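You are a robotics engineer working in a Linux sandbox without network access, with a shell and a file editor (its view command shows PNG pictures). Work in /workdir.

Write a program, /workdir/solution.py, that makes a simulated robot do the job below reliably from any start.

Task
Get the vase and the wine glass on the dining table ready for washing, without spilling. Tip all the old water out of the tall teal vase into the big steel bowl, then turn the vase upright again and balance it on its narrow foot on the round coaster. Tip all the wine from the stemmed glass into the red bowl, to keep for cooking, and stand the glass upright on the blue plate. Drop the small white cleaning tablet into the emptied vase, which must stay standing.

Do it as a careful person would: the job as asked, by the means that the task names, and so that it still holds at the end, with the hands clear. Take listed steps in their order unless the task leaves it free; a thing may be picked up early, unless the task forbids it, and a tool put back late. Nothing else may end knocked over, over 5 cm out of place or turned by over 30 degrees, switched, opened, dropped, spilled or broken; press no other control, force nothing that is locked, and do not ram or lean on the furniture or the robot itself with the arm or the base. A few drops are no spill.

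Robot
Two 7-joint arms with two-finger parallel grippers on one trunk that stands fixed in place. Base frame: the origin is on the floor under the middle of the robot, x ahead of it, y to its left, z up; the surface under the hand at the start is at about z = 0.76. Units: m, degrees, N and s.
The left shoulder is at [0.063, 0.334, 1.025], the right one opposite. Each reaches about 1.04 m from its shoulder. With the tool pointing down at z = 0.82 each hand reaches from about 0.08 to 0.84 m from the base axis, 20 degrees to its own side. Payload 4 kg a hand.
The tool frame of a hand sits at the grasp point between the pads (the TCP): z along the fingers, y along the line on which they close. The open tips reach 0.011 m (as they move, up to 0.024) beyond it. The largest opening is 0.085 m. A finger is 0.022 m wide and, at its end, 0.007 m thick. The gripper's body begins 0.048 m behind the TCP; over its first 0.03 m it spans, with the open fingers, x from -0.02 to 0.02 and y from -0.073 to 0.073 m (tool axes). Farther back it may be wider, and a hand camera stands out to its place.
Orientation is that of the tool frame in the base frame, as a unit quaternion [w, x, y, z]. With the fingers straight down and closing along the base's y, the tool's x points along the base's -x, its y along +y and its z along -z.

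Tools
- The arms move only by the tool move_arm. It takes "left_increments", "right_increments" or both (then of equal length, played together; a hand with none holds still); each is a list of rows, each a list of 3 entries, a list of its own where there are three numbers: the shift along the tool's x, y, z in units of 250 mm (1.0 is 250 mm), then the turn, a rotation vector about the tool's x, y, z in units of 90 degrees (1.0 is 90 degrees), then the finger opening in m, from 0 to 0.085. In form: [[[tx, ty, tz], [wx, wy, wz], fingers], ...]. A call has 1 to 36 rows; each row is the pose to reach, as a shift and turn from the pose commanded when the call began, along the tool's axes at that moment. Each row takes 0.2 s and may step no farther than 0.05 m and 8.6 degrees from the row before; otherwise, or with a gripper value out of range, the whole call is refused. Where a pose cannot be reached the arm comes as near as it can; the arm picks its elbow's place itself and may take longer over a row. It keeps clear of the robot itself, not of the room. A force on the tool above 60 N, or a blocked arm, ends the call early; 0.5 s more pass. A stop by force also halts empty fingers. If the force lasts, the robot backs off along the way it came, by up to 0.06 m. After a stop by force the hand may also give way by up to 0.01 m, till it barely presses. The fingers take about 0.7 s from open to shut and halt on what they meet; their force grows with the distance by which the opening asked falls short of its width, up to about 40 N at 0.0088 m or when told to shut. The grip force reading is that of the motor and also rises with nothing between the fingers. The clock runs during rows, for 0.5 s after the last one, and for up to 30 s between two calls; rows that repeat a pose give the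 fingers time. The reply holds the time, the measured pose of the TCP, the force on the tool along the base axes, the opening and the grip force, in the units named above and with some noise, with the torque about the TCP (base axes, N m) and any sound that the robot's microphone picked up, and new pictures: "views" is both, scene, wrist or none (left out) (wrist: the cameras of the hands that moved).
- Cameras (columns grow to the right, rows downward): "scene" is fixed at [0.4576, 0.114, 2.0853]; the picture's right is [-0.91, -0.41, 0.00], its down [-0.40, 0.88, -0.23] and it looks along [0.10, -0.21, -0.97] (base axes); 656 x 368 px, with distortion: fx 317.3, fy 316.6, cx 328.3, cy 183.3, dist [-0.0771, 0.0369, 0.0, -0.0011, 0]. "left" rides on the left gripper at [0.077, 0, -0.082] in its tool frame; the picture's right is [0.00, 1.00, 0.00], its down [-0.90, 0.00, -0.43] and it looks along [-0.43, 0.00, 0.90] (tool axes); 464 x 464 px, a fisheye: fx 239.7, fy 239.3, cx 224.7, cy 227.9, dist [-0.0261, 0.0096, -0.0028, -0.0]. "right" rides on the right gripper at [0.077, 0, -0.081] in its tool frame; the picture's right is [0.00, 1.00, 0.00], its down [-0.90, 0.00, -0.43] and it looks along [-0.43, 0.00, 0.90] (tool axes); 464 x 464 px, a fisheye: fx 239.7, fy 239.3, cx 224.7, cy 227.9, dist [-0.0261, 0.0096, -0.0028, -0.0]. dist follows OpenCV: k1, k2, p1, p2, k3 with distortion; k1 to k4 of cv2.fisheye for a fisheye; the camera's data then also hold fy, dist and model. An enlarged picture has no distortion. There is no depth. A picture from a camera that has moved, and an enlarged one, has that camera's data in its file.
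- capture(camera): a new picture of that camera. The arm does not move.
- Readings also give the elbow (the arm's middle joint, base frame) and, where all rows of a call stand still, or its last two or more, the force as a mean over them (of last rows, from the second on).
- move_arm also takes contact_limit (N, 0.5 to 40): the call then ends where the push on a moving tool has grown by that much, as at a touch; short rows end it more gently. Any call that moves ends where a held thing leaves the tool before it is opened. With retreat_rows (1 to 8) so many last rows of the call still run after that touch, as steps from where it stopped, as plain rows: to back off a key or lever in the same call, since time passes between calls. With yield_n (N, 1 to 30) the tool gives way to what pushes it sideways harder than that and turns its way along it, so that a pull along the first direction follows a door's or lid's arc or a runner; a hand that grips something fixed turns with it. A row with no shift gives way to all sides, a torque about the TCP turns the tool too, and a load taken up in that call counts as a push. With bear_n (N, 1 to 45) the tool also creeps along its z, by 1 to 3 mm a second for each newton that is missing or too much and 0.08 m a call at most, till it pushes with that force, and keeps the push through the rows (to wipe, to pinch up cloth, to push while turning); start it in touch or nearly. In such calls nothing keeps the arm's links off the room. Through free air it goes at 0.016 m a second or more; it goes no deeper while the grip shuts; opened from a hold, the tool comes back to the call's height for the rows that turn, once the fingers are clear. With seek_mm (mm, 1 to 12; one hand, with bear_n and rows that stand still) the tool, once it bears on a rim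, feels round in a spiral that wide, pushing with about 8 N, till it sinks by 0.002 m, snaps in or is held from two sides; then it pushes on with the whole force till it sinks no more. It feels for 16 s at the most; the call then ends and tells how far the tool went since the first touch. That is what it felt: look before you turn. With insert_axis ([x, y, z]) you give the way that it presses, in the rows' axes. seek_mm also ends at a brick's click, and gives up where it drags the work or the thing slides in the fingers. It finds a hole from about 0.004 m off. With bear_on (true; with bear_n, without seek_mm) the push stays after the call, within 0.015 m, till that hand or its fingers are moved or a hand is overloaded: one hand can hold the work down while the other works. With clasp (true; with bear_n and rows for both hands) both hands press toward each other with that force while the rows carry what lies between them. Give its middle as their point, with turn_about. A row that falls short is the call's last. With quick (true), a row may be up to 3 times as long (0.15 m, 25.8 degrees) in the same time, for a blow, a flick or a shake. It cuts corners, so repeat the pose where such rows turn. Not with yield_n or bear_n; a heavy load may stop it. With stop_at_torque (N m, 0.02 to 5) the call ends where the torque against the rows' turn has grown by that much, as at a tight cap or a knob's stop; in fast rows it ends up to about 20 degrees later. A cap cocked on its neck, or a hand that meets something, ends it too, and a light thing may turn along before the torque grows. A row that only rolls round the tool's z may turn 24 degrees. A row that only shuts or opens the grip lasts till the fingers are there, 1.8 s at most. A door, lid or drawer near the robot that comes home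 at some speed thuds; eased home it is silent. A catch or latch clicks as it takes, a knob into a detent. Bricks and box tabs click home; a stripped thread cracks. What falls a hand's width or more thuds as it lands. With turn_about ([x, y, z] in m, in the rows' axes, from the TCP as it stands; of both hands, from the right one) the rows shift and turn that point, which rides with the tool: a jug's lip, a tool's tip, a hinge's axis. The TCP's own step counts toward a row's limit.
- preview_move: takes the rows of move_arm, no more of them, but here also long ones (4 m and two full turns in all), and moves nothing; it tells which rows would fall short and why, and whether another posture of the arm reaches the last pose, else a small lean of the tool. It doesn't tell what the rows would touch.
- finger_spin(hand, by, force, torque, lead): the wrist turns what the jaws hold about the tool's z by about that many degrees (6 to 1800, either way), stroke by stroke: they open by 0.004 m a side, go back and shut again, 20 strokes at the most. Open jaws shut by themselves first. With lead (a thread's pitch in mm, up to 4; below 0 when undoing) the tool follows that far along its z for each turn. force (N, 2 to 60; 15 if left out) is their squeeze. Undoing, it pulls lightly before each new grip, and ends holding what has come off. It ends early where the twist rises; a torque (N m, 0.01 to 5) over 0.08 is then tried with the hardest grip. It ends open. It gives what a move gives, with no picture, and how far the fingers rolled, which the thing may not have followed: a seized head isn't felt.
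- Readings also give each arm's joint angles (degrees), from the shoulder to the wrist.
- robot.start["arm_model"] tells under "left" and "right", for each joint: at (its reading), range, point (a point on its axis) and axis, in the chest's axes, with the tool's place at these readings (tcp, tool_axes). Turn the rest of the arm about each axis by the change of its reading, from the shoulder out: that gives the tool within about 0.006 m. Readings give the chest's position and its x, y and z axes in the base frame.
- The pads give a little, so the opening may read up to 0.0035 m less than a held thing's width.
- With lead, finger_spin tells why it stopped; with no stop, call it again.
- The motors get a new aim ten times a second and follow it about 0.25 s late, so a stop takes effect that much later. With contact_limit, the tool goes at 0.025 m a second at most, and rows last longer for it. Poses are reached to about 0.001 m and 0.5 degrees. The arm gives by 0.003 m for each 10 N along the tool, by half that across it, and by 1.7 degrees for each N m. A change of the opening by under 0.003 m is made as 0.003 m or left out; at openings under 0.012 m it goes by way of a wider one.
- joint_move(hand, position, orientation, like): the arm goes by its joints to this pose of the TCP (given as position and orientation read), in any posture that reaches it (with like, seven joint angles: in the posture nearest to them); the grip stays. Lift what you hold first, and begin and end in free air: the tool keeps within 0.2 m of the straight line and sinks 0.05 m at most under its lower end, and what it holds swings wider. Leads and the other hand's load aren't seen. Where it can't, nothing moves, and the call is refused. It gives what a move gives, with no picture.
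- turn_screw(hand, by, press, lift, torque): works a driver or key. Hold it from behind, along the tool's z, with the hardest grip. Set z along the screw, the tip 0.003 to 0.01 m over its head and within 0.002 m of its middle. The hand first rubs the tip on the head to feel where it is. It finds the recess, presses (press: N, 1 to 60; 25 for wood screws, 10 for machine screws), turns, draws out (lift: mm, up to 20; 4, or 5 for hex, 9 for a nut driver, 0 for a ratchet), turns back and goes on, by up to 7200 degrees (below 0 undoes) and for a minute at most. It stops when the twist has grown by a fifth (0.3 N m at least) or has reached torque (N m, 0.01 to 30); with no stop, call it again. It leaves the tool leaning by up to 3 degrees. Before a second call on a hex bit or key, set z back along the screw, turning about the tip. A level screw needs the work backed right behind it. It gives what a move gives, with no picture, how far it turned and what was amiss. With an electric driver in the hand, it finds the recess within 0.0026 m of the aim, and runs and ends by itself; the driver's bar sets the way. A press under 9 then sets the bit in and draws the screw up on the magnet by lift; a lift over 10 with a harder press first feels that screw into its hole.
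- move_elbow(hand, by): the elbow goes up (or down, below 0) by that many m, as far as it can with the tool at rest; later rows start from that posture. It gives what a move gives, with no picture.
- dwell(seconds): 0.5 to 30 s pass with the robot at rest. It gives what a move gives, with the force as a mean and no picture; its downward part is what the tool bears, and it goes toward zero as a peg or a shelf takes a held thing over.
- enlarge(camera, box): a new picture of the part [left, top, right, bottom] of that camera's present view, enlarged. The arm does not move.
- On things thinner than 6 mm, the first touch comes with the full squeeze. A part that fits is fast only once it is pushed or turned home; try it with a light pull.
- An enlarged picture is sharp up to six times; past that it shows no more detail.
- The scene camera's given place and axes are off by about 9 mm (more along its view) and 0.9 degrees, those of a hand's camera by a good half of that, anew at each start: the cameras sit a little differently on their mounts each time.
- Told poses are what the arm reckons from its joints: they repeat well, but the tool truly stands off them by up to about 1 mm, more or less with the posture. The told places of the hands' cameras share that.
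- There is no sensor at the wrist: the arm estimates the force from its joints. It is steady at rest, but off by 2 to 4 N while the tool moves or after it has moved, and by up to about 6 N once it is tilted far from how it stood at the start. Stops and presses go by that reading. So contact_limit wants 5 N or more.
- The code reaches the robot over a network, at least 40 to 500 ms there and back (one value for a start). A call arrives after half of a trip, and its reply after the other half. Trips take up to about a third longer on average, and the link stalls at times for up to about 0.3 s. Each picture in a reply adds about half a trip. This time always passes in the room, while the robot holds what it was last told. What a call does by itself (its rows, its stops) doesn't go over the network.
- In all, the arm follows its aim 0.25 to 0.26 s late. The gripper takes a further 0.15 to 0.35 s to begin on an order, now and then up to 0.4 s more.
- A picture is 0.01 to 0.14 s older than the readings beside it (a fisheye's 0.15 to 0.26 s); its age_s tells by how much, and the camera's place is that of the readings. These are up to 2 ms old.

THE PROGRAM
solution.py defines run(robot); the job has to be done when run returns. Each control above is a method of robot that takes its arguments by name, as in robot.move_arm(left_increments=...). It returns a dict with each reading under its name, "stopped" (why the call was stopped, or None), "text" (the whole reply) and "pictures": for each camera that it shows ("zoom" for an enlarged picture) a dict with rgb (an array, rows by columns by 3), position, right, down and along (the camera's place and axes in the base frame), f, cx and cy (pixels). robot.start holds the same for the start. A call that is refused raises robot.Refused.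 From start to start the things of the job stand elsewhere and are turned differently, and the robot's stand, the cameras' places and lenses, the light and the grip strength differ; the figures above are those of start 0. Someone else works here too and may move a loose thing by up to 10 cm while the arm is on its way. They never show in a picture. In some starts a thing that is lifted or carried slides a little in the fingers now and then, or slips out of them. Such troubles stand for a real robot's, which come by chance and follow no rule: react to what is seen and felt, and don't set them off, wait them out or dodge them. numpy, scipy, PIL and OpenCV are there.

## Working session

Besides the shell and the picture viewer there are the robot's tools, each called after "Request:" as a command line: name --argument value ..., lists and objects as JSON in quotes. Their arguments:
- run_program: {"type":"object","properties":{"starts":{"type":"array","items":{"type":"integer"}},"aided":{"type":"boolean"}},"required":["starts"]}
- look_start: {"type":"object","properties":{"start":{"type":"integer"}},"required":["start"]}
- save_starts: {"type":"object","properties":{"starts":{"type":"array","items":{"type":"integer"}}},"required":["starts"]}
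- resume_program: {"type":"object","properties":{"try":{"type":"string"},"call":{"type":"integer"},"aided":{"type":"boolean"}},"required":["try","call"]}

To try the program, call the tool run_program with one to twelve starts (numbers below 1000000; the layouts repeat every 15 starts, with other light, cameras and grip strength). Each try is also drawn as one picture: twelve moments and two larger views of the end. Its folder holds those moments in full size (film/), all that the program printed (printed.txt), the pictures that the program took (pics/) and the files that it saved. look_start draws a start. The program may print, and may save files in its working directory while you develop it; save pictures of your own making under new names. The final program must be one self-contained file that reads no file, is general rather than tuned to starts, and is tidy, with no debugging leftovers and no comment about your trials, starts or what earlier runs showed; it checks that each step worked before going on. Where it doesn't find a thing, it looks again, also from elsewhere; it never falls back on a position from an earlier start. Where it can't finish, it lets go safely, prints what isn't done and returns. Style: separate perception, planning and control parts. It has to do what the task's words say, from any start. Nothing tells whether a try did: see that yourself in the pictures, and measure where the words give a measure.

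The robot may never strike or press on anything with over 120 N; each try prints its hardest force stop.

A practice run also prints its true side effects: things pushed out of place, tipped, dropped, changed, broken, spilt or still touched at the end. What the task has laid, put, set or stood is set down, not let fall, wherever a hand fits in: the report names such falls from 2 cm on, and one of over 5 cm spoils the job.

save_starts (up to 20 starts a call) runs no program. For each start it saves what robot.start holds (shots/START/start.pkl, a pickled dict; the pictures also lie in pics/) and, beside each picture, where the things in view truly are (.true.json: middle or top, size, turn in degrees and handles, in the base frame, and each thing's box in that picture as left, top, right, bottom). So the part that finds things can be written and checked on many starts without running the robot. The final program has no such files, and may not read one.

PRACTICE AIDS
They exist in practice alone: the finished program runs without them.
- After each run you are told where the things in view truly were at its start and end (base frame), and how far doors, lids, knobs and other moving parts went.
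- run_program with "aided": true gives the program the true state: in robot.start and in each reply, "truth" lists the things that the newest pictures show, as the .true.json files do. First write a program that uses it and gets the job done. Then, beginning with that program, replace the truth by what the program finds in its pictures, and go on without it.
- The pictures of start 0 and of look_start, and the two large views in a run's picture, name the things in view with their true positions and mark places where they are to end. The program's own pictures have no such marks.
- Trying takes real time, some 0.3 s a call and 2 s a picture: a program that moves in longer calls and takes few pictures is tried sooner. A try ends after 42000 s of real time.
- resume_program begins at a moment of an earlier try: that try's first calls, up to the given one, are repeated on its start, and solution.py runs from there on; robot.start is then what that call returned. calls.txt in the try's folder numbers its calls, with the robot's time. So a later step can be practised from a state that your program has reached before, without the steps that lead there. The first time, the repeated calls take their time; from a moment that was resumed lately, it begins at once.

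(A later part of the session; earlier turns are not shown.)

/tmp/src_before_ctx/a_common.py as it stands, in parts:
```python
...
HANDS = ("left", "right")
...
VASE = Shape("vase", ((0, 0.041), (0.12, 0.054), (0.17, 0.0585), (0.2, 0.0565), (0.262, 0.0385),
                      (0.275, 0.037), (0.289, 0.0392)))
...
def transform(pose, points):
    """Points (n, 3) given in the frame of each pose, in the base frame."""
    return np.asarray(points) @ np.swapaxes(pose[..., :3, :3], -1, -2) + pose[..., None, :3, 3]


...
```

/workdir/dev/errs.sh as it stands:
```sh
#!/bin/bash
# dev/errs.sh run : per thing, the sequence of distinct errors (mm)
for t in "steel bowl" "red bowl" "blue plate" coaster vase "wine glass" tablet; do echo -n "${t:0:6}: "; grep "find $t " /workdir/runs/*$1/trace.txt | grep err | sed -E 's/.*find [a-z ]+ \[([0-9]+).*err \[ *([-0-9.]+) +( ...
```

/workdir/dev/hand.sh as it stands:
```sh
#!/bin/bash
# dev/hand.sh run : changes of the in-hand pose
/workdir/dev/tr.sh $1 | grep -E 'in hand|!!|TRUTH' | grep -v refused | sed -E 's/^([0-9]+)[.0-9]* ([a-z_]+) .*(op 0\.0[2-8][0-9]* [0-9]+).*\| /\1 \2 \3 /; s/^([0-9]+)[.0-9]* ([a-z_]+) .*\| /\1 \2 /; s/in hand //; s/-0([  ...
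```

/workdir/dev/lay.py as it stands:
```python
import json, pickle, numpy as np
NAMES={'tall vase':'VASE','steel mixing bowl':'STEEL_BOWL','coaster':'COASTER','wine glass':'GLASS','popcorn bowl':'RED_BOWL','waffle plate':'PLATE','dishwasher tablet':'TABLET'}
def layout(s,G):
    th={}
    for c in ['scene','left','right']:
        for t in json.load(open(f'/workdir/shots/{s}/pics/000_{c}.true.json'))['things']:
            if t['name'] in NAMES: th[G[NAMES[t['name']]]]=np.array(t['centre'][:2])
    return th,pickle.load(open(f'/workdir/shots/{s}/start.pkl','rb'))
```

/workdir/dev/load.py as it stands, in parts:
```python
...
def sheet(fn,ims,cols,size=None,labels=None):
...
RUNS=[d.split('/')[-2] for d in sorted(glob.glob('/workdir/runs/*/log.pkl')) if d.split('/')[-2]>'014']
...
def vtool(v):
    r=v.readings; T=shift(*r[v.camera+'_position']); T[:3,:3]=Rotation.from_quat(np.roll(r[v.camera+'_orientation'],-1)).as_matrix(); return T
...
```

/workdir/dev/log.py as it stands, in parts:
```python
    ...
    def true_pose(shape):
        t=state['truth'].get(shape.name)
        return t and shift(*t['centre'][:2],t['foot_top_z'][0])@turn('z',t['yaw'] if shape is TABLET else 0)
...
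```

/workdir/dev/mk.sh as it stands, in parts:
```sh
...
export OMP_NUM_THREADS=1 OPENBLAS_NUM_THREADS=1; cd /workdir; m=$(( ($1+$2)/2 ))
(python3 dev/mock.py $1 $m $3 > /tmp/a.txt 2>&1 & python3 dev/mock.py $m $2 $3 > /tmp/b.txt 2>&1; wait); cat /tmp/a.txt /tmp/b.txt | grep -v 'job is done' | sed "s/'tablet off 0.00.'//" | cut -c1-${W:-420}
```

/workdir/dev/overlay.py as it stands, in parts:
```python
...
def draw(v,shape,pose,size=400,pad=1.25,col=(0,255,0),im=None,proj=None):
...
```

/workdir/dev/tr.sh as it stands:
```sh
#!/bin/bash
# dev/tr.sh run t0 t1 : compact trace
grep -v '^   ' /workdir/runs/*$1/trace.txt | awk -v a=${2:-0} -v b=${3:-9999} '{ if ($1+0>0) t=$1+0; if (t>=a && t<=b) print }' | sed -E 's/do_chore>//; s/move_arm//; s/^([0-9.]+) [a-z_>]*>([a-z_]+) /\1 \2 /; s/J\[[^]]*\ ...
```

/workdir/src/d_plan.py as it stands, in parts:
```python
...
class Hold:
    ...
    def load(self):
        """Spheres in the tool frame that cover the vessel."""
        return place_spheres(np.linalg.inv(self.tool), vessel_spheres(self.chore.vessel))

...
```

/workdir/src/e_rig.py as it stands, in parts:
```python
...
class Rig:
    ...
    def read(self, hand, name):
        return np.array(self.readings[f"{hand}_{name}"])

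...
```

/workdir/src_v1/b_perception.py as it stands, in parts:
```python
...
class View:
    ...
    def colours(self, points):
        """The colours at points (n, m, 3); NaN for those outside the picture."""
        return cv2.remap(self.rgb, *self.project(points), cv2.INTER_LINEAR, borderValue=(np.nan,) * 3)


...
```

```bash
cd /workdir; for r in 025_start9 025_start11 025_start20; do echo == $r; dev/hand.sh $r; dev/errs.sh $r; done
```

```text
== 025_start9
56 take op 0.0796 41 tilt 0 [-129 2 8.]
58 take op 0.0796 41 tilt 0 [-129 1 9.]
66 carry op 0.0796 41 tilt 0 [-130 2 8.]
68 carry op 0.0796 41 tilt 0 [-130 3 8.]
88 empty tilt 0 [-130 3 7.]
93 lay_fingers_on tilt 0 [-130 2 7.]
94 lay_fingers_on tilt 1 [-130 2 8.]
99 tip_out op 0.0796 42 tilt 50 [-129 1 5.]
106 tip_out op 0.0796 41 tilt 84 [-129 -1 4.]
111 tip_out op 0.0796 41 tilt 120 [-130 -2 4.]
123 tip_out op 0.0796 41 tilt 1 [-130 2 5.]
125 empty tilt 1 [-131 1 5.]
142 lower op 0.0796 41 tilt 0 [-131 2 6.]
 !! stopped in row 16 (right hand): the force on the tool changed by as much as was asked
147 set_down op 0.0796 41 tilt 0 [-131 1 6.]
190 take op 0.0731 41 tilt 0 [-19 1 0.]
192 take op 0.0731 41 tilt 1 [-18 1 0.]
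199 carry op 0.0731 40 tilt 1 [-17 2 1.]
200 carry op 0.0731 41 tilt 1 [-17 1 0.]
212 tip_out op 0.0731 41 tilt 88 [-16 -1 0.]
217 tip_out op 0.0731 41 tilt 125 [-17 -2 0.]
230 tip_out op 0.0731 40 tilt 0 [-17 2 0.]
237 carry op 0.0731 40 tilt 1 [-18 1 0.]
238 carry op 0.0731 41 tilt 0 [-19 1 0.]
243 lower op 0.0731 41 tilt 1 [-18 1 -1.]
 !! stopped in row 18 (right hand): the force on the tool changed by as much as was asked
249 set_down op 0.0727 39 tilt 0 [-18 1 -1.]
319 take op 0.0248 23 tilt 0 [-1 0 18.]
321 take op 0.0248 23 tilt 0 [-1 1 19.]
324 pick_tablet op 0.0248 24 tilt 0 [-1 0 18.]
328 reach op 0.0248 23 tilt 0 [0 0 19.]
338 travel op 0.0248 24 tilt 15 [-1 -1 18.]
339 reach op 0.0248 24 tilt 15 [0 0 19.]
steel : 0:(3,0) 11:(-5,2) 23:(3,-1) 29:(-7,0) 35:(2,-3) 
red bo: 0:(1,-2) 8:(-3,0) 56:(-8,1) 59:(-4,0) 
blue p: 0:(-2,2) 62:(-3,1) 65:(-4,2) 
coaste: 0:(-1,1) 
vase: 0:(0,0) 8:(-7,-1) 11:(-12,-2) 17:(-9,-4) 35:(0,-1) 38:(-2,1) 47:(0,-3) 62:(0,10) 65:(-2,-9) 68:(0,-1) 
wine g: 0:(-1,0) 38:(-2,1) 41:(-1,-1) 47:(0,0) 68:(-3,0) 
tablet: 0:(1,1) 53:(-4,9) 56:(-7,13) 59:(-4,10) 62:(1,0) 72:(0,0) 
== 025_start11
54 take op 0.0764 37 tilt 0 [-129 0 -2.]
56 take op 0.0764 38 tilt 0 [-129 0 -3.]
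64 carry op 0.0764 37 tilt 0 [-129 -1 -2.]
75 travel tilt 0 [-129 0 -2.]
95 lay_fingers_on tilt 1 [-129 -1 -2.]
100 tip_out op 0.0764 37 tilt 50 [-129 0 -2.]
106 tip_out op 0.0764 37 tilt 84 [-129 0 -3.]
123 tip_out op 0.0764 37 tilt 1 [-130 1 -6.]
125 empty tilt 1 [-129 1 -6.]
128 reach tilt 1 [-130 1 -6.]
147 carry op 0.0768 37 tilt 2 [-136 1 -4.]
152 carry op 0.0768 37 tilt 3 [-136 0 -3.]
153 carry op 0.0768 37 tilt 2 [-135 1 -3.]
157 lower op 0.0768 37 tilt 3 [-135 1 -2.]
 !! stopped in row 18 (right hand): the force on the tool changed by as much as was asked
162 set_down op 0.0768 37 tilt 2 [-135 0 -4.]
TRUTH MOVED vase [0.673, 0.256, 0.914] -> [0.677, 0.261, 0.912] tilt 0 at 165.6
227 take op 0.0711 37 tilt 0 [-19 0 -3.]
235 carry op 0.0684 37 tilt 1 [-16 0 -2.]
240 carry op 0.0684 37 tilt 1 [-16 0 -1.]
241 carry op 0.0684 36 tilt 1 [-16 0 -2.]
251 tip_out op 0.0684 37 tilt 87 [-16 -1 -2.]
261 tip_out tilt 124 [-15 -1 -2.]
269 tip_out op 0.0684 35 tilt 1 [-16 0 -1.]
276 carry op 0.0684 36 tilt 1 [-16 0 -2.]
277 carry op 0.0684 36 tilt 1 [-15 0 -2.]
281 lower op 0.0684 36 tilt 1 [-15 0 -2.]
 !! stopped in row 18 (right hand): the force on the tool changed by as much as was asked
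286 set_down op 0.0684 36 tilt 1 [-16 0 -2.]
357 take op 0.0247 21 tilt 0 [1 -2 23.]
359 take op 0.0247 21 tilt 1 [1 -1 22.]
361 pick_tablet op 0.0247 21 tilt 0 [1 -1 23.]
364 reach op 0.0247 21 tilt 25 [1 -1 22.]
368 travel op 0.0247 21 tilt 38 [-3 -1 25.]
369 reach op 0.0247 21 tilt 38 [-3 -1 24.]
375 close_in op 0.0247 21 tilt 38 [-2 -1 25.]
steel : 0:(2,-1) 29:(-2,-7) 32:(2,-1) 
red bo: 0:(-1,0) 
blue p: 0:(-1,2) 44:(0,4) 53:(2,9) 56:(1,4) 68:(0,2) 
coaste: 0:(0,-1) 26:(2,-3) 
vase: 0:(1,0) 41:(0,2) 47:(2,0) 59:(-1,0) 78:(1,1) 
wine g: 0:(0,0) 44:(2,-2) 50:(0,0) 53:(1,0) 74:(0,-1) 
tablet: 0:(2,-1) 8:(2,-2) 11:(2,-1) 29:(-1,1) 32:(4,-4) 41:(2,-3) 78:(-1,-2) 81:(0,-2) 
== 025_start20
52 take op 0.0784 32 tilt 0 [-130 0 0.]
54 take op 0.0784 31 tilt 0 [-130 0 2.]
63 carry op 0.0784 32 tilt 0 [-130 0 1.]
66 empty tilt 0 [-129 0 1.]
82 reach tilt 0 [-130 0 1.]
86 lay_fingers_on tilt 0 [-129 0 1.]
89 lay_fingers_on tilt 0 [-130 0 1.]
99 tip_out op 0.0784 32 tilt 84 [-130 1 1.]
104 tip_out op 0.0784 32 tilt 120 [-130 0 -1.]
116 tip_out op 0.0784 31 tilt 1 [-130 -2 0.]
118 empty tilt 1 [-129 -1 0.]
136 carry op 0.0784 31 tilt 1 [-130 -2 -1.]
137 carry op 0.0784 32 tilt 1 [-129 -2 0.]
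141 lower op 0.0784 31 tilt 1 [-129 -1 0.]
 !! stopped in row 17 (right hand): the force on the tool changed by as much as was asked
146 set_down op 0.0784 31 tilt 1 [-130 -1 0.]
182 take op 0.0723 31 tilt 0 [-19 0 0.]
184 take op 0.0723 31 tilt 0 [-19 -1 1.]
191 carry op 0.0723 31 tilt 1 [-18 -1 0.]
196 tip_out op 0.0723 31 tilt 50 [-19 0 1.]
202 tip_out op 0.0723 31 tilt 88 [-19 0 0.]
207 tip_out op 0.0723 31 tilt 125 [-19 0 1.]
219 tip_out op 0.0723 31 tilt 0 [-19 -1 1.]
224 carry op 0.0723 30 tilt 0 [-19 0 1.]
225 carry op 0.0723 31 tilt 0 [-18 0 0.]
229 lower op 0.0723 31 tilt 0 [-18 0 0.]
 !! stopped in row 18 (right hand): the force on the tool changed by as much as was asked
234 set_down op 0.0707 26 tilt 0 [-16 0 0.]
294 take op 0.0253 18 tilt 0 [1 0 19.]
steel : 0:(2,-4) 29:(-1,2) 74:(3,-3) 
red bo: 0:(0,-1) 
blue p: 0:(0,0) 47:(-2,-3) 50:(2,2) 68:(-1,-4) 71:(2,4) 74:(0,1) 
coaste: 0:(1,0) 26:(0,1) 29:(3,0) 
vase: 0:(2,0) 8:(1,-2) 41:(0,-1) 44:(1,-1) 50:(0,-4) 74:(0,0) 
wine g: 0:(1,0) 8:(-1,-5) 23:(-3,-4) 35:(-2,-6) 41:(0,0) 47:(-1,-4) 50:(-1,-5) 53:(0,-1) 74:(-1,0) 
tablet: 0:(2,0) 29:(0,0) 32:(1,-2) 78:(0,0) 
```

```bash
cd /workdir && grep -c '^[0-9]' /tmp/m2.txt; grep -c 'job is done' /tmp/m2.txt; grep -v 'job is done' /tmp/m2.txt | grep -v 'has been moved' | grep -v '{} \[[^S]*\]$' | sed -E "s/'tablet off 0.00.'//; s/vase tilt.*off [0-9.]+ //" | cut -c1-330 | head -60
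```

```text
100
99
A step did not work: the left hand fell short by 0.018 m and 6 degrees
105 t 452 calls 119 pics 115 cpu 10 {} ['SHORT left empty>carry [ 75.  74.   6.   8. -99. -72.  98.]', ]
106 t 519 calls 146 pics 127 cpu 10 {} ['moved steel bowl in empty>lay_fingers_on', 'moved steel bowl in empty>park>travel', 'moved tablet in empty>lay_fingers_on', 'SHORT right empty>tip_out [   9.   77.   -0.   39.   82.  -73. -183.]', ]
133 t 493 calls 130 pics 133 cpu 11 {'thing': (-0.01, 'empty left steel bowl', 120)} ['moved steel bowl in empty', 'moved steel bowl in empty>travel', 'moved wine glass in empty>travel>reach', ]
145 t 430 calls 110 pics 118 cpu 11 {'load': (0.011, 'empty>carry wine glass vase', 250)} ['moved red bowl in close_in', 'moved vase in close_in', ]
160 t 454 calls 115 pics 127 cpu 11 {'thing': (-0.007, 'empty left steel bowl', 101)} ['moved steel bowl in close_in', 'moved coaster in close_in', 'moved steel bowl in empty>travel', ]
169 t 422 calls 110 pics 118 cpu 11 {'thing': (0.011, 'empty left tablet', 94)} ['moved coaster in close_in', 'moved tablet in empty>travel', 'moved red bowl in set_down', ]
173 t 403 calls 104 pics 112 cpu 10 {'load': (0.009, 'empty>carry wine glass vase', 222)} ['moved wine glass in close_in>travel', 'moved tablet in carry_over>carry', ]
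A step did not work: the left hand fell short by 0.123 m and 60 degrees
185 t 463 calls 121 pics 121 cpu 11 {} ['moved tablet in empty>park>travel', 'SHORT left empty>carry [ 75.  95.  -0.  -7. -91. -69.  92.]', ]
A step did not work: the left hand fell short by 0.080 m and 0 degrees
A step did not work: the left hand fell short by 0.080 m and 0 degrees
A step did not work: the left hand fell short by 0.037 m and 10 degrees
A step did not work: the left hand fell short by 0.037 m and 10 degrees
A step did not work: the left hand fell short by 0.037 m and 10 degrees
A step did not work: the left hand fell short by 0.037 m and 10 degrees
A step did not work: the left hand fell short by 0.037 m and 10 degrees
A step did not work: the left hand fell short by 0.037 m and 10 degrees
A step did not work: the left hand fell short by 0.037 m and 10 degrees
A step did not work: the left hand fell short by 0.037 m and 10 degrees
A step did not work: the left hand fell short by 0.037 m and 10 degrees
A step did not work: the left hand fell short by 0.037 m and 10 degrees
A step did not work: the left hand fell short by 0.037 m and 10 degrees
A step did not work: the left hand fell short by 0.037 m and 10 degrees
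A step did not work: the left hand fell short by 0.037 m and 10 degrees
Not done: tipping the vase out into the steel bowl
Not done: standing the vase on the coaster
Not done: tipping the wine glass out into the red bowl
Not done: standing the wine glass on the blue plate
Not done: dropping the tablet into the vase
199 t 1803 calls 582 pics 383 cpu 55 {'room': (-0.092, 'empty>travel>reach', 118), 'thing': (-0.043, 'take_stock>clear_hands>put_back>carry_over>carry left vase', 304)} ['moved red bowl in empty>travel', 'moved steel bowl in empty', 'SHORT right empty>tip_out [  -7.   78.    9.   33.   78.  -83. -184.]', 'SHORT left empty [   9.
```

View /workdir/runs/025_start11/film.png

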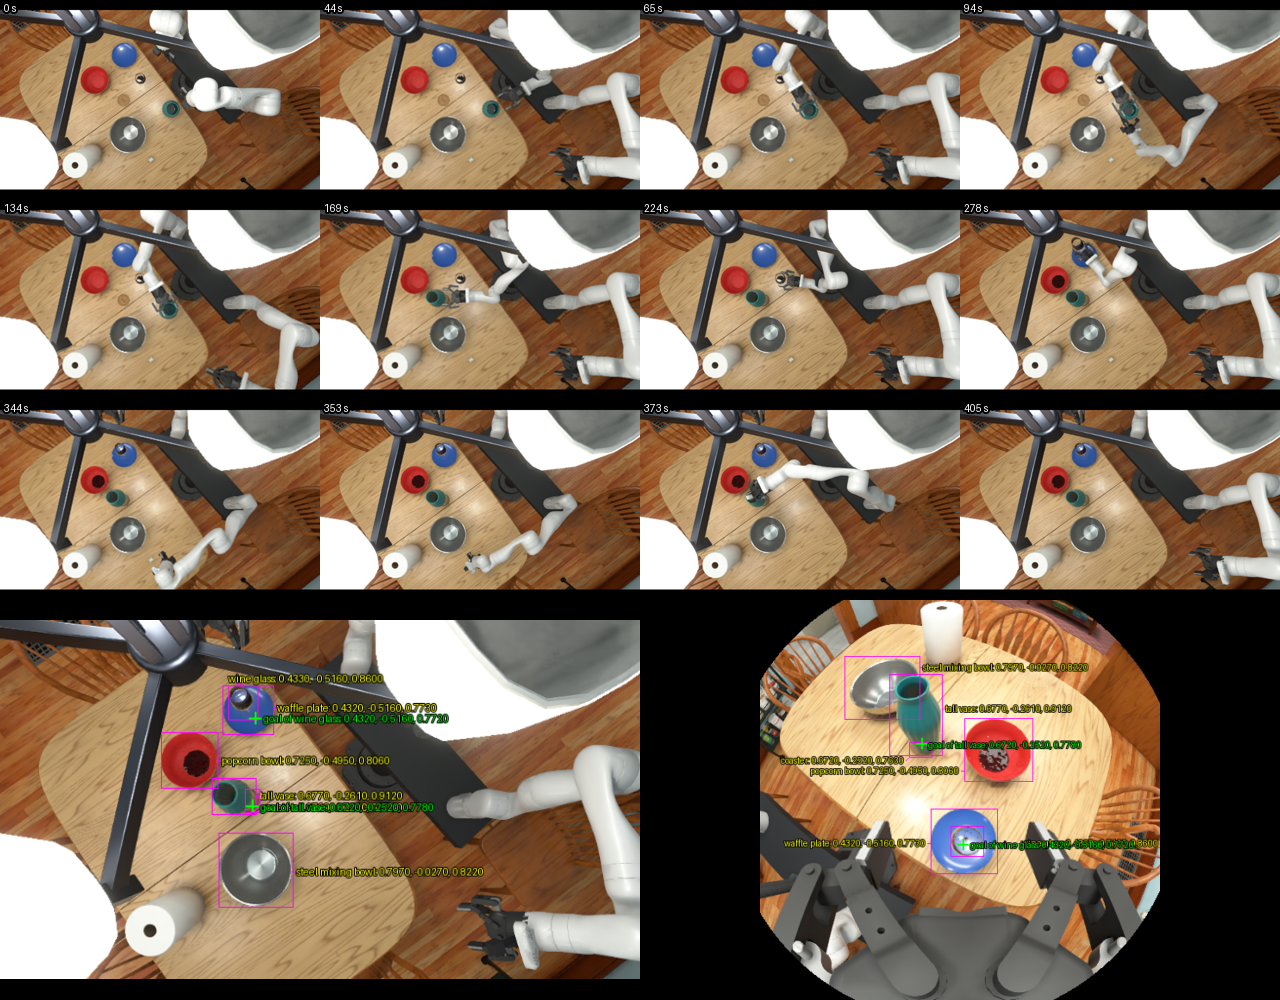

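```bash
cd /workdir && cat dev/load.py dev/overlay.py dev/calcheck.py; grep -A14 mounts runs/025_start9/trace.txt | head -16; grep "find vase" runs/025_start9/trace.txt
```

```text
import sys, os, glob, json, pickle, time
sys.path.insert(0,'/workdir/dev')
for f in ('a_common','b_perception','c_kin','d_plan','e_rig'): exec(compile(open(f'/workdir/src/{f}.py').read(),f'/workdir/src/{f}.py','exec'))
from lay import layout
np.set_printoptions(precision=3,suppress=True,linewidth=200)
NAMES={'tall vase':VASE,'steel mixing bowl':STEEL_BOWL,'coaster':COASTER,'wine glass':GLASS,'popcorn bowl':RED_BOWL,'waffle plate':PLATE,'dishwasher tablet':TABLET}
def save(fn,im): cv2.imwrite(fn,np.nan_to_num(im).clip(0,255).astype(np.uint8)[...,::-1] if im.ndim==3 else np.nan_to_num(im).clip(0,255).astype(np.uint8))
BYNAME={s.name:s for s in THINGS}
def load(run,cal=True):
    L=pickle.load(open(glob.glob(f'/workdir/runs/*{run}/log.pkl')[-1],'rb')); vs=[]
    for v in L['views']: v['picture']['rgb']=cv2.imdecode(v['picture']['rgb'],1)
    class R: start=dict(L['start'],pictures={v['camera']:v['picture'] for v in L['views'][:3]})
    eyes=Eyes(R); mounts=eyes.mounts
    for i,v in enumerate(L['views']):
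        w=View(v['camera'],v['picture'],mounts); w.truth=v['truth']; w.readings=v['readings']; w.index=i; vs.append(w)
    fn=f'/workdir/dev/cache/{run}.pkl'
    if cal and os.path.exists(fn): mounts.update(pickle.load(open(fn,'rb')))
    elif cal:
        eyes.calibrate([vs[i] for i in [c for c in L['calls'] if c[0]=='calibrate'][0][2]]); pickle.dump(mounts,open(fn,'wb'))
    return vs,L['calls'],eyes
def sheet(fn,ims,cols,size=None,labels=None):
    out=[]
    for i,im in enumerate(ims):
        im=np.nan_to_num(im).clip(0,255).astype(np.uint8)
        if im.ndim==2: im=np.dstack([im]*3)
        if size:
            s=size/max(im.shape[:2]); im=cv2.resize(im,None,fx=s,fy=s,interpolation=cv2.INTER_AREA if s<1 else cv2.INTER_CUBIC)[:size,:size]; im=np.pad(im,((0,size-im.shape[0]),(0,size-im.shape[1]),(0,0)))
        im=np.ascontiguousarray(im)
        if labels is not None:
            cv2.putText(im,str(labels[i]),(2,12),0,.42,(0,0,0),3); cv2.putText(im,str(labels[i]),(2,12),0,.42,(255,255,0),1)
        out.append(im)
    out+=[out[0]*0]*(-len(out)%cols); save(fn,np.vstack([np.hstack(out[i:i+cols]) for i in range(0,len(out),cols)]))
RUNS=[d.split('/')[-2] for d in sorted(glob.glob('/workdir/runs/*/log.pkl')) if d.split('/')[-2]>'014']
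def true_pose(v,shape):
    t=v.truth[shape.name]; return shift(*t['centre'][:2],t['foot_top_z'][0])@turn('z',t['yaw'] if shape is TABLET else 0)
def vtool(v):
    r=v.readings; T=shift(*r[v.camera+'_position']); T[:3,:3]=Rotation.from_quat(np.roll(r[v.camera+'_orientation'],-1)).as_matrix(); return T
View.rgb=property(lambda s:np.dstack(s.planes))
View.colours=lambda s,p:np.moveaxis(s.sample(s.project(p)),0,-1)
exec(open('/workdir/dev/load.py').read())
def crop(v,shape,pose,size=400,pad=1.25):
    """undistorted virtual pinhole crop looking at the thing; returns image and projector"""
    eye=v.pose[:3,3]; c=(pose@shift(z=shape.height/2))[:3,3]; f=c-eye; d=np.linalg.norm(f); f/=d
    r=np.cross(f,pose[:3,2]); r/=np.linalg.norm(r); dn=np.cross(f,r)
    R=pad*max(shape.widest,shape.height/2*abs(dn@pose[:3,2])+shape.widest*abs(f@pose[:3,2]))
    a=np.linspace(-R,R,size)
    im=v.colours(c+a[None,:,None]*r+a[:,None,None]*dn)
    def proj(p):
        q=p-eye; s=d/(q@f); return np.stack([(q@r*s+R),(q@dn*s+R)],-1)/(2*R)*(size-1)
    return np.ascontiguousarray(np.nan_to_num(im).clip(0,255).astype(np.uint8)),proj
def draw(v,shape,pose,size=400,pad=1.25,col=(0,255,0),im=None,proj=None):
    if im is None: im,proj=crop(v,shape,pose,size,pad)
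    m=np.zeros(im.shape[:2],np.uint8); a=np.linspace(0,2*np.pi,60)
    if shape is TABLET:
        P=proj(transform(pose,[(x*.018,y*.013,z) for z in(0,.016) for x,y in((1,1),(1,-1),(-1,-1),(-1,1))])).astype(np.int32)
        cv2.polylines(im,[cv2.convexHull(P)],True,col,1); return im
    for h in np.linspace(0,shape.height,200):
        P=proj(transform(pose,np.column_stack([shape.radius(h)*np.cos(a),shape.radius(h)*np.sin(a),0*a+h])))
        cv2.fillPoly(m,[P.round().astype(np.int32)],1)
    for c in cv2.findContours(m,cv2.RETR_EXTERNAL,cv2.CHAIN_APPROX_NONE)[0]:
        for p in c[::4,0]: im[p[1],p[0]]=col
    for p in P.round().astype(int): cv2.circle(im,tuple(int(x) for x in p),0,col,-1)
    return im
exec(open('/workdir/dev/load.py').read())
for run in (sys.argv[1:] or RUNS):
    vs,calls,eyes=load(run,False); t0=time.time(); V=[vs[i] for i in calls[0][2]]; eyes.calibrate(V); t=time.time()-t0
    G=[grain(v) for v in V]; st={}
    for (a,f),(b,s) in itertools.combinations(zip(V,G),2):
        p=match_grain(f,s,4); st.setdefault(''.join(sorted(a.camera[0]+b.camera[0])),[]).extend(np.linalg.norm(p[:,0]-p[:,1],axis=1)*1000)
    print(run,f'{t:.1f}s',*[f"{c[0]} {(m[:3,3]*1000).round(1)} {rotation_between(np.eye(4),m).round(2)}" for c,m in eyes.mounts.items()])
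    print('     ',*[f'{k} {len(v)} {np.median(v) if len(v) else 0:.2f}' for k,v in sorted(st.items())])
mounts {'left': array([[ 1.   , -0.001, -0.001, -0.002],
       [ 0.001,  1.   ,  0.012, -0.002],
       [ 0.001, -0.012,  1.   ,  0.008],
       [ 0.   ,  0.   ,  0.   ,  1.   ]]), 'right': array([[ 1.   , -0.007,  0.007,  0.003],
       [ 0.007,  1.   , -0.003,  0.002],
       [-0.007,  0.003,  1.   , -0.001],
       [ 0.   ,  0.   ,  0.   ,  1.   ]]), 'scene': array([[ 1.   ,  0.012,  0.001,  0.005],
       [-0.012,  1.   ,  0.005, -0.008],
       [-0.   , -0.005,  1.   ,  0.014],
       [ 0.   ,  0.   ,  0.   ,  1.   ]])}
   find steel bowl [0, 1, 2, 3, 4, 5, 6, 7] [ 0.74  -0.073  0.76 ] err [ 2.7 -0.2  0. ]
   find red bowl [0, 1, 2, 3, 4, 5, 6, 7] [ 0.739 -0.342  0.76 ] err [ 0.8 -1.5  0. ]
   find blue plate [0, 1, 2, 3, 4, 5, 6, 7] [ 0.399 -0.469  0.76 ] err [-1.8  1.5  0. ]
   find coaster [0, 1, 2, 3, 4, 5, 6, 7] [ 0.398 -0.021  0.76 ] err [-0.9  0.7  0. ]
   find vase [0, 1, 2, 3, 4, 5, 6, 7] [0.682 0.224 0.76 ] err [0.4 0.  0. ]
   find vase [0, 1, 2, 3, 4, 5, 6, 7] [0.682 0.224 0.76 ] err [0.4 0.  0. ]
   find vase [8, 9, 10] [0.675 0.223 0.76 ] err [-7.3 -1.1  0. ]
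   find vase [11, 12, 13] [0.67  0.222 0.76 ] err [-12.1  -1.7   0. ]
   find vase [14, 15, 16] [0.67  0.222 0.76 ] err [-12.1  -1.7   0. ]
   find vase [17, 18, 19] [0.673 0.22  0.76 ] err [-8.7 -4.3  0. ]
   find vase [35, 36, 37] [ 0.4   -0.015  0.767] err [-0.  -0.8  0. ]
   find vase [38, 39, 40] [ 0.398 -0.013  0.767] err [-2.3  1.2  0. ]
   find vase [41, 42, 43] [ 0.398 -0.013  0.767] err [-2.3  1.2  0. ]
   find vase [44, 45, 46] [ 0.398 -0.013  0.767] err [-2.3  1.2  0. ]
   find vase [47, 48, 49] [ 0.4   -0.017  0.767] err [-0.4 -3.2  0. ]
   find vase [50, 51, 52] [ 0.4   -0.017  0.767] err [-0.4 -3.2  0. ]
   find vase [53, 54, 55] [ 0.4   -0.017  0.767] err [-0.4 -3.2  0. ]
   find vase [56, 57, 58] [ 0.4   -0.017  0.767] err [-0.4 -3.2  0. ]
   find vase [59, 60, 61] [ 0.4   -0.017  0.767] err [-0.4 -3.2  0. ]
   find vase [62, 63, 64] [ 0.4   -0.004  0.767] err [ 0.3 10.4  0. ]
   find vase [65, 66, 67] [ 0.398 -0.023  0.767] err [-2.1 -8.8  0. ]
   find vase [68, 69, 70] [ 0.4   -0.015  0.767] err [ 0.  -0.8  0. ]
   find vase [72, 73, 74] [ 0.4   -0.015  0.767] err [ 0.  -0.8  0. ]
   find vase [75, 76, 77] [ 0.4   -0.015  0.767] err [ 0.  -0.8  0. ]
   find vase [78, 79, 80] [ 0.4   -0.015  0.767] err [ 0.  -0.8  0. ]
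   find vase [81, 82, 83] [ 0.4   -0.015  0.767] err [ 0.  -0.8  0. ]
   find vase [84, 85, 86] [ 0.4   -0.015  0.767] err [ 0.  -0.8  0. ]
   find vase [87, 88, 89] [ 0.4   -0.015  0.767] err [ 0.  -0.8  0. ]
   find vase [91, 92, 93] [ 0.4   -0.015  0.767] err [ 0.  -0.8  0. ]
```

```bash
cd /workdir && cat > /tmp/t.py <<'EOF'
exec(open('/workdir/dev/overlay.py').read())
vs,calls,eyes=load('025_start9')
ims=[];lab=[]
for i in (8,9,12,15,18,60,63,66):
    v=vs[i]; ims.append(draw(v,VASE,true_pose(v,VASE),320,1.6)); lab.append(f"{i} {v.camera} age {v.picture.get('age_s')}")
    print(i,v.camera,v.picture.get('age_s'),(np.linalg.inv(vtool(v))@v.told_pose)[:3,3]*1000, v.readings['time'])
sheet('/tmp/o.png',ims,4,None,lab)
print([ (k) for k in vs[9].picture])
EOF
python3 /tmp/t.py; grep -v '^   ' runs/025_start9/trace.txt | sed -n 14,30p | cut -c1-200
```

```text
8 left 0.24 [ 78.455   1.504 -81.082] 36.9
9 right 0.214 [ 76.4    -0.442 -80.675] 36.9
12 right 0.245 [ 77.      0.682 -80.868] 42.9
15 right 0.214 [ 77.      0.283 -81.003] 46.8
18 right 0.214 [ 76.2     0.249 -81.206] 51.4
60 right 0.245 [ 76.4     0.473 -81.174] 230.3
63 right 0.244 [ 76.401   0.481 -80.622] 238.9
66 right 0.231 [ 76.154   0.52  -81.069] 243.6
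['position', 'right', 'down', 'along', 'f', 'cx', 'cy', 'fy', 'dist', 'model', 'age_s', 'rgb']
66.7 do_chore>empty>carry move_arm right [ 0.423 -0.014  1.073] J[ -7  34 -12 132  79 -80 -13] op 0.0796 41.5 F[-3.   2.5 -8.6] twist 0.42 | tilt 0 in hand [-130.    2.    8.]
68.2 do_chore>empty>carry move_arm right [ 0.423 -0.015  1.074] J[ -7  34 -12 132  79 -81 -13] op 0.0796 41.9 F[-3.   2.1 -8.1] twist 0.44 | tilt 0 in hand [-130.    3.    8.]
72.2 do_chore>empty move_arm left [0.42 0.41 1.29] J[-37  -7   3  80 -34  89  60] op 0.0 31.9 F[ 2.7  0.8 -1.3] twist 0.45 | tilt 0 in hand [-130.    3.    8.]
82.6 do_chore>empty>travel joint_move left [0.524 0.045 1.18 ] J[ -4  38  -2  86  98 -99  35] op 0.0 32.4 F[-0.6  1.2 -2.2] twist 0.37 | tilt 0 in hand [-130.    3.    8.]
86.0 do_chore>empty>travel>reach move_arm left [0.524 0.047 0.86 ] J[ -3  73   0  85 102 -94  69] op 0.0 32.3 F[ 0.   0.8 -3. ] twist 0.37 | tilt 0 in hand [-130.    3.    8.]
88.3 do_chore>empty move_arm left [ 0.506 -0.033  0.86 ] J[  4  72  -3  89  95 -88  71] op 0.0 32.6 F[ 0.9  1.  -2.3] twist 0.36 | tilt 0 in hand [-130.    3.    7.]
91.7 do_chore>empty>lay_fingers_on move_arm left [ 0.488 -0.028  0.86 ] J[  4  71  -3  93  96 -88  74] op 0.0 32.6 F[-0.7  0.7 -3.5] twist 0.36 | tilt 0 in hand [-130.    3.    7.]
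93.0 do_chore>empty>lay_fingers_on dwell  twist 0.52 | tilt 0 in hand [-130.    2.    7.]
94.5 do_chore>empty>lay_fingers_on move_arm left [ 0.483 -0.028  0.86 ] J[  4  71  -3  94  96 -88  74] op 0.0 32.4 F[ 3.7  0.9 -3.1] twist 0.97 | tilt 1 in hand [-130.    2.    8.]
95.7 do_chore>empty>lay_fingers_on dwell  twist 0.98 | tilt 1 in hand [-130.    2.    8.]
99.6 do_chore>empty>tip_out move_arm left [ 0.483 -0.028  0.842] J[  5  73  -2  93  95 -89  26] op 0.0 32.6 F[ 4.3  1.5 -5.9] right [ 0.605 -0.046  1.028] J[ -9  51 -10  97  88 -80 -81] op 0.0796 42.0
106.1 do_chore>empty>tip_out move_arm left [ 0.481 -0.028  0.929] J[  5  62  -2  98  94 -90 -15] op 0.0 32.4 F[ -2.6  -0.4 -12.3] right [ 0.687 -0.061  1.011] J[  -8   60   -8   78   90  -81 -127] op 
111.0 do_chore>empty>tip_out move_arm left [ 0.51  -0.035  1.042] J[  6  50  -1  94  94 -91 -67] op 0.0 32.0 F[-5.6  0.  -8.5] right [ 0.724 -0.069  0.986] J[  -8   66   -7   68   91  -81 -167] op 0.0
115.8 do_chore>empty>tip_out dwell  twist 0.62 | tilt 120 in hand [-130.   -2.    4.]
123.3 do_chore>empty>tip_out move_arm left [ 0.483 -0.029  0.862] J[  4  71  -4  94  96 -88  74] op 0.0 32.1 F[ 1.5 -0.5 -1. ] right [ 0.423 -0.015  1.072] J[ -7  34 -12 132  79 -80 -14] op 0.0796 41.
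125.9 do_chore>empty move_arm left [0.525 0.046 0.858] J[ -2  73   0  86 102 -95  69] op 0.0 32.4 F[-0.5  0.4 -3.1] twist 0.56 | tilt 1 in hand [-131.    1.    5.]
129.2 do_chore>empty>park>travel>reach move_arm left [0.523 0.046 1.181] J[ -3  38  -2  86  98 -99  35] op 0.0 32.6 F[ 1.1  0.2 -4.3] twist 0.61 | tilt 1 in hand [-131.    1.    5.]
```

View /tmp/o.png

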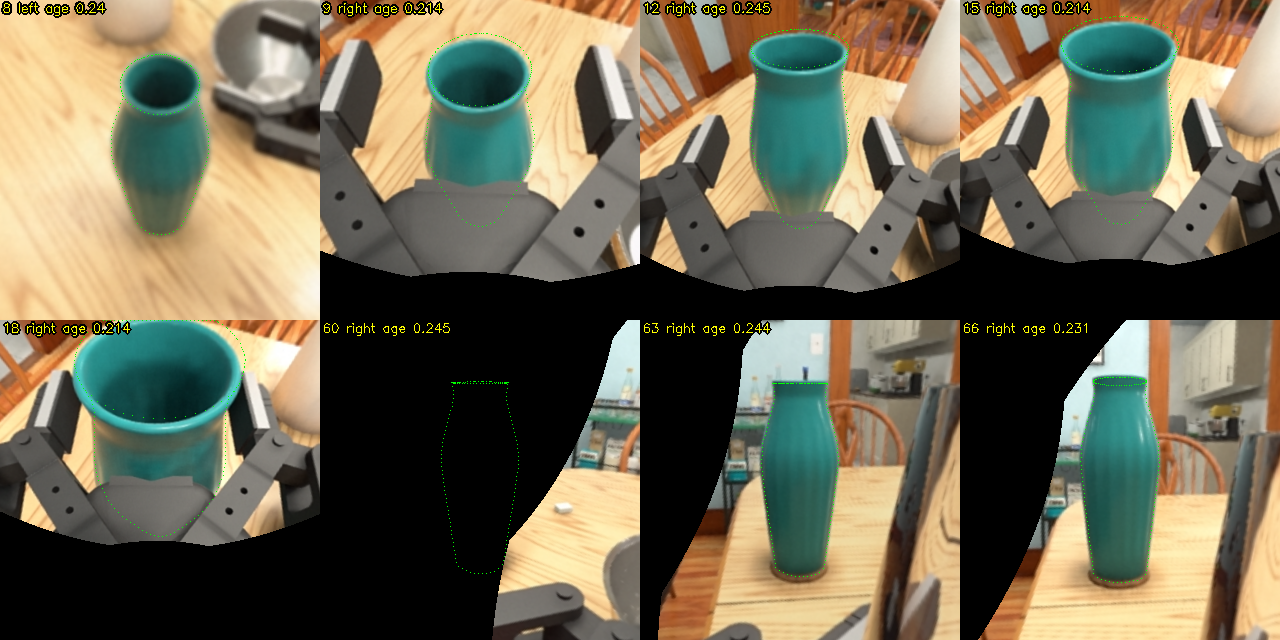

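```bash
cd /workdir && cat > /tmp/t.py <<'EOF'
exec(open('/workdir/dev/overlay.py').read())
ims=[];lab=[]
for run in ('025_start9','025_start11','025_start20','015_start3'):
    vs,calls,eyes=load(run)
    for hand in HANDS:
        V=[vs[i] for i in calls[0][2] if vs[i].camera==hand]
        lens=eyes.lenses[hand]
        y=np.arange(-.065,.065,.0002); z=np.arange(.025,-.035,-.0002)
        pts=np.stack(np.broadcast_arrays(.011,y[None],z[:,None]),-1)
        pts=transform(np.linalg.inv(lens@eyes.mounts[hand]),pts)
        im=sum(v.colours(transform(v.pose,pts)) for v in V)/len(V)
        im[int((.025-.011)/.0002),::4]=(0,255,0)
        ims.append(im); lab.append(run+' '+hand)
sheet('/tmp/o.png',ims,2,None,lab)
EOF
python3 /tmp/t.py
```

```text
(no output)
```

View /tmp/o.png

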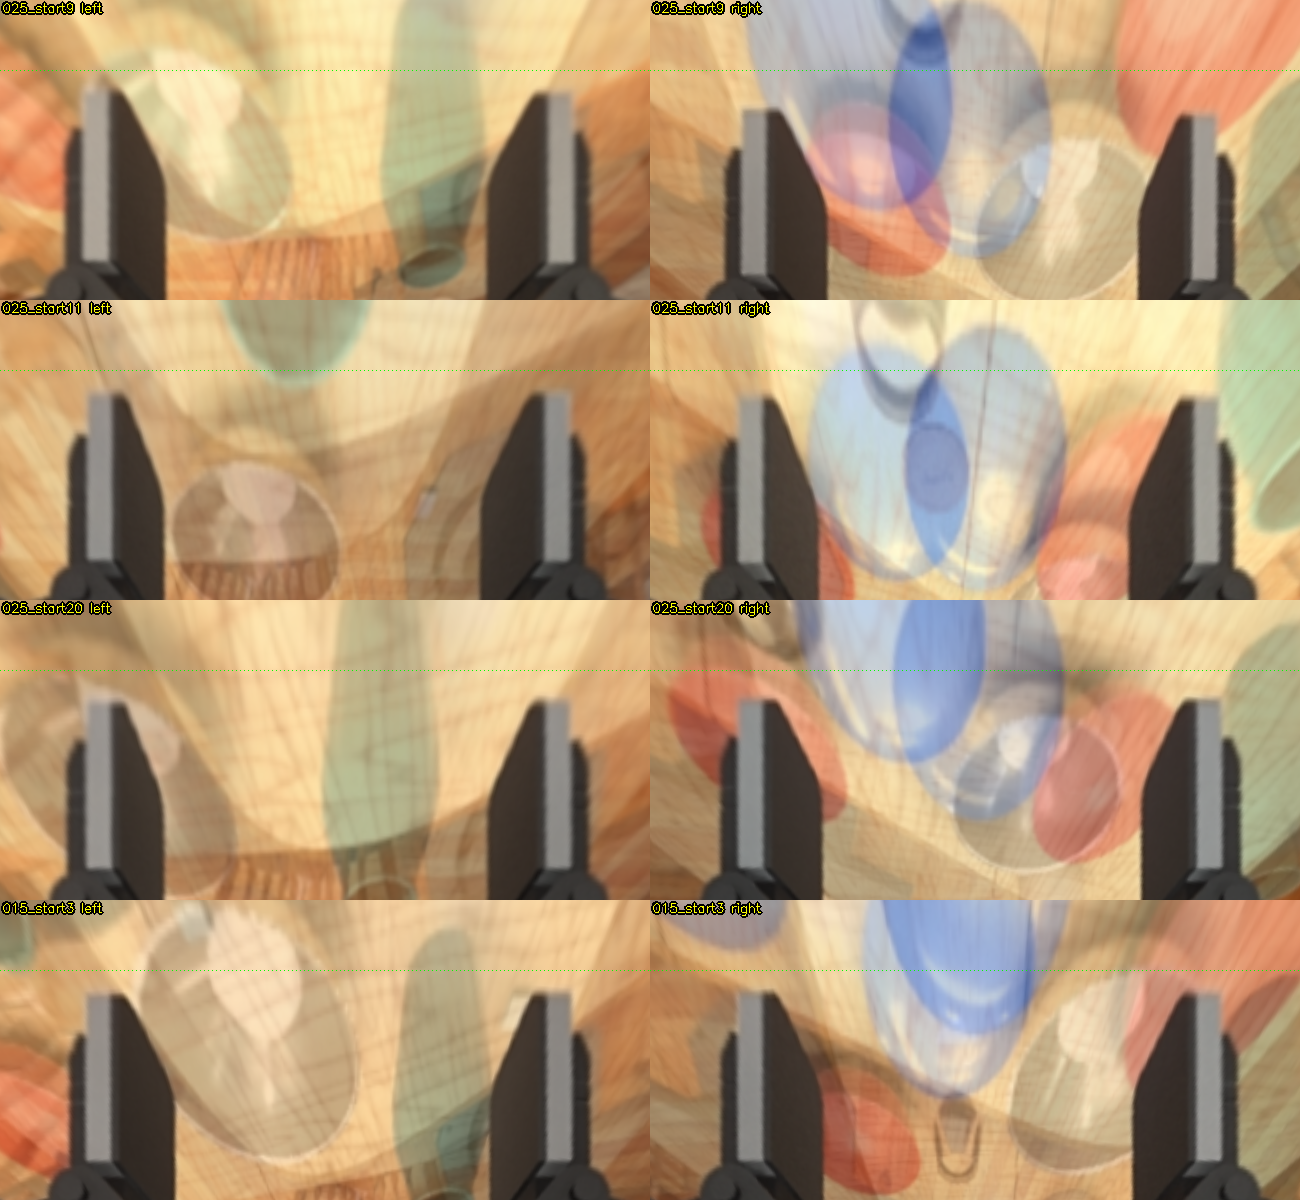

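```bash
cd /workdir && cat > /tmp/t.py <<'EOF'
exec(open('/workdir/dev/overlay.py').read())
R=[r for r in RUNS if r[:3] in('014','015','020','021','025')]
out=[];ims=[];lab=[]
for run in R:
    vs,calls,eyes=load(run)
    for hand in HANDS:
        V=[vs[i] for i in calls[0][2] if vs[i].camera==hand]
        lens=eyes.lenses[hand]; res=[]
        for side in (1,-1):
            span=np.arange(-.016,.0161,.0002)
            pts=np.stack(np.broadcast_arrays(.011,side*(.046+span[None]),-.028+span[:,None]),-1)
            cam=transform(np.linalg.inv(lens@eyes.mounts[hand]),pts)
            im=sum(v.colours(transform(v.pose,cam)) for v in V)/len(V)
            b=np.log(im.sum(-1)+30).astype(np.float32)
            t=np.zeros((61,45),np.float32); t[15:,10:35]=1; t=cv2.GaussianBlur(t,(0,0),2)
            f=cv2.matchTemplate(b,t,cv2.TM_CCOEFF_NORMED); i,j=np.unravel_index(f.argmax(),f.shape)
            p=pts[i+15,j+22]; res+=[abs(p[1])*1000,p[2]*1000,f.max()]
            im=np.ascontiguousarray(im); im[i+15,j+22-3:j+22+4]=(0,255,0); ims.append(im[::-1]); lab.append(run[9:]+hand[0])
        out.append(res); print(run,hand,np.array(res).round(2))
print(np.median(out,0),np.std(out,0))
sheet('/tmp/o.png',ims,12,100,lab)
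EOF
python3 /tmp/t.py
```

```text
014_start12 left [ 46.4  -27.2    0.96  45.4  -26.6    0.97]
014_start12 right [ 45.8  -29.4    0.98  44.8  -28.8    0.97]
014_start40 left [ 46.2  -27.8    0.94  45.8  -27.8    0.97]
014_start40 right [ 46.   -29.     0.97  44.8  -28.8    0.97]
015_start0 left [ 46.2  -26.8    0.97  45.   -26.6    0.98]
015_start0 right [ 45.8  -27.6    0.97  44.4  -27.4    0.97]
015_start1 left [ 46.2  -30.2    0.97  45.6  -29.6    0.97]
015_start1 right [ 47.   -30.4    0.96  45.   -30.     0.96]
015_start13 left [ 47.   -28.     0.96  46.   -27.6    0.97]
015_start13 right [ 46.4  -28.6    0.95  45.4  -28.6    0.95]
015_start2 left [ 46.8  -28.2    0.98  45.2  -28.     0.98]
015_start2 right [ 46.   -27.8    0.97  45.2  -27.6    0.96]
015_start3 left [ 46.8  -27.2    0.97  45.4  -27.2    0.98]
015_start3 right [ 46.8  -27.2    0.97  45.   -27.     0.97]
015_start4 left [ 46.4  -28.6    0.97  46.   -28.2    0.97]
015_start4 right [ 46.2  -27.     0.96  45.   -27.     0.94]
015_start5 left [ 46.4  -27.     0.97  45.2  -26.8    0.98]
015_start5 right [ 46.   -26.8    0.97  44.2  -26.6    0.95]
015_start6 left [ 46.6  -27.6    0.96  45.4  -27.4    0.98]
015_start6 right [ 46.   -26.8    0.97  45.   -26.2    0.96]
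020_start7 left [ 47.   -28.4    0.96  46.   -28.     0.97]
020_start7 right [ 46.8  -29.     0.96  45.6  -29.     0.96]
021_start5 left [ 46.4  -26.8    0.97  45.2  -26.6    0.98]
021_start5 right [ 46.   -26.6    0.97  44.2  -26.4    0.95]
021_start8 left [ 46.4  -28.6    0.96  45.6  -28.4    0.98]
021_start8 right [ 46.6  -27.2    0.97  45.   -27.2    0.96]
025_start11 left [ 46.4  -27.2    0.97  45.2  -27.     0.98]
025_start11 right [ 46.2  -27.6    0.97  45.   -27.6    0.95]
025_start20 left [ 46.6  -28.6    0.97  45.4  -28.6    0.98]
025_start20 right [ 46.8  -28.4    0.97  45.   -28.4    0.97]
025_start9 left [ 47.2  -27.4    0.97  46.   -27.     0.97]
025_start9 right [ 45.8  -30.8    0.97  44.4  -30.     0.97]
[ 46.4   -27.7     0.968  45.2   -27.6     0.969] [0.384 1.09  0.007 0.485 1.023 0.01 ]
```

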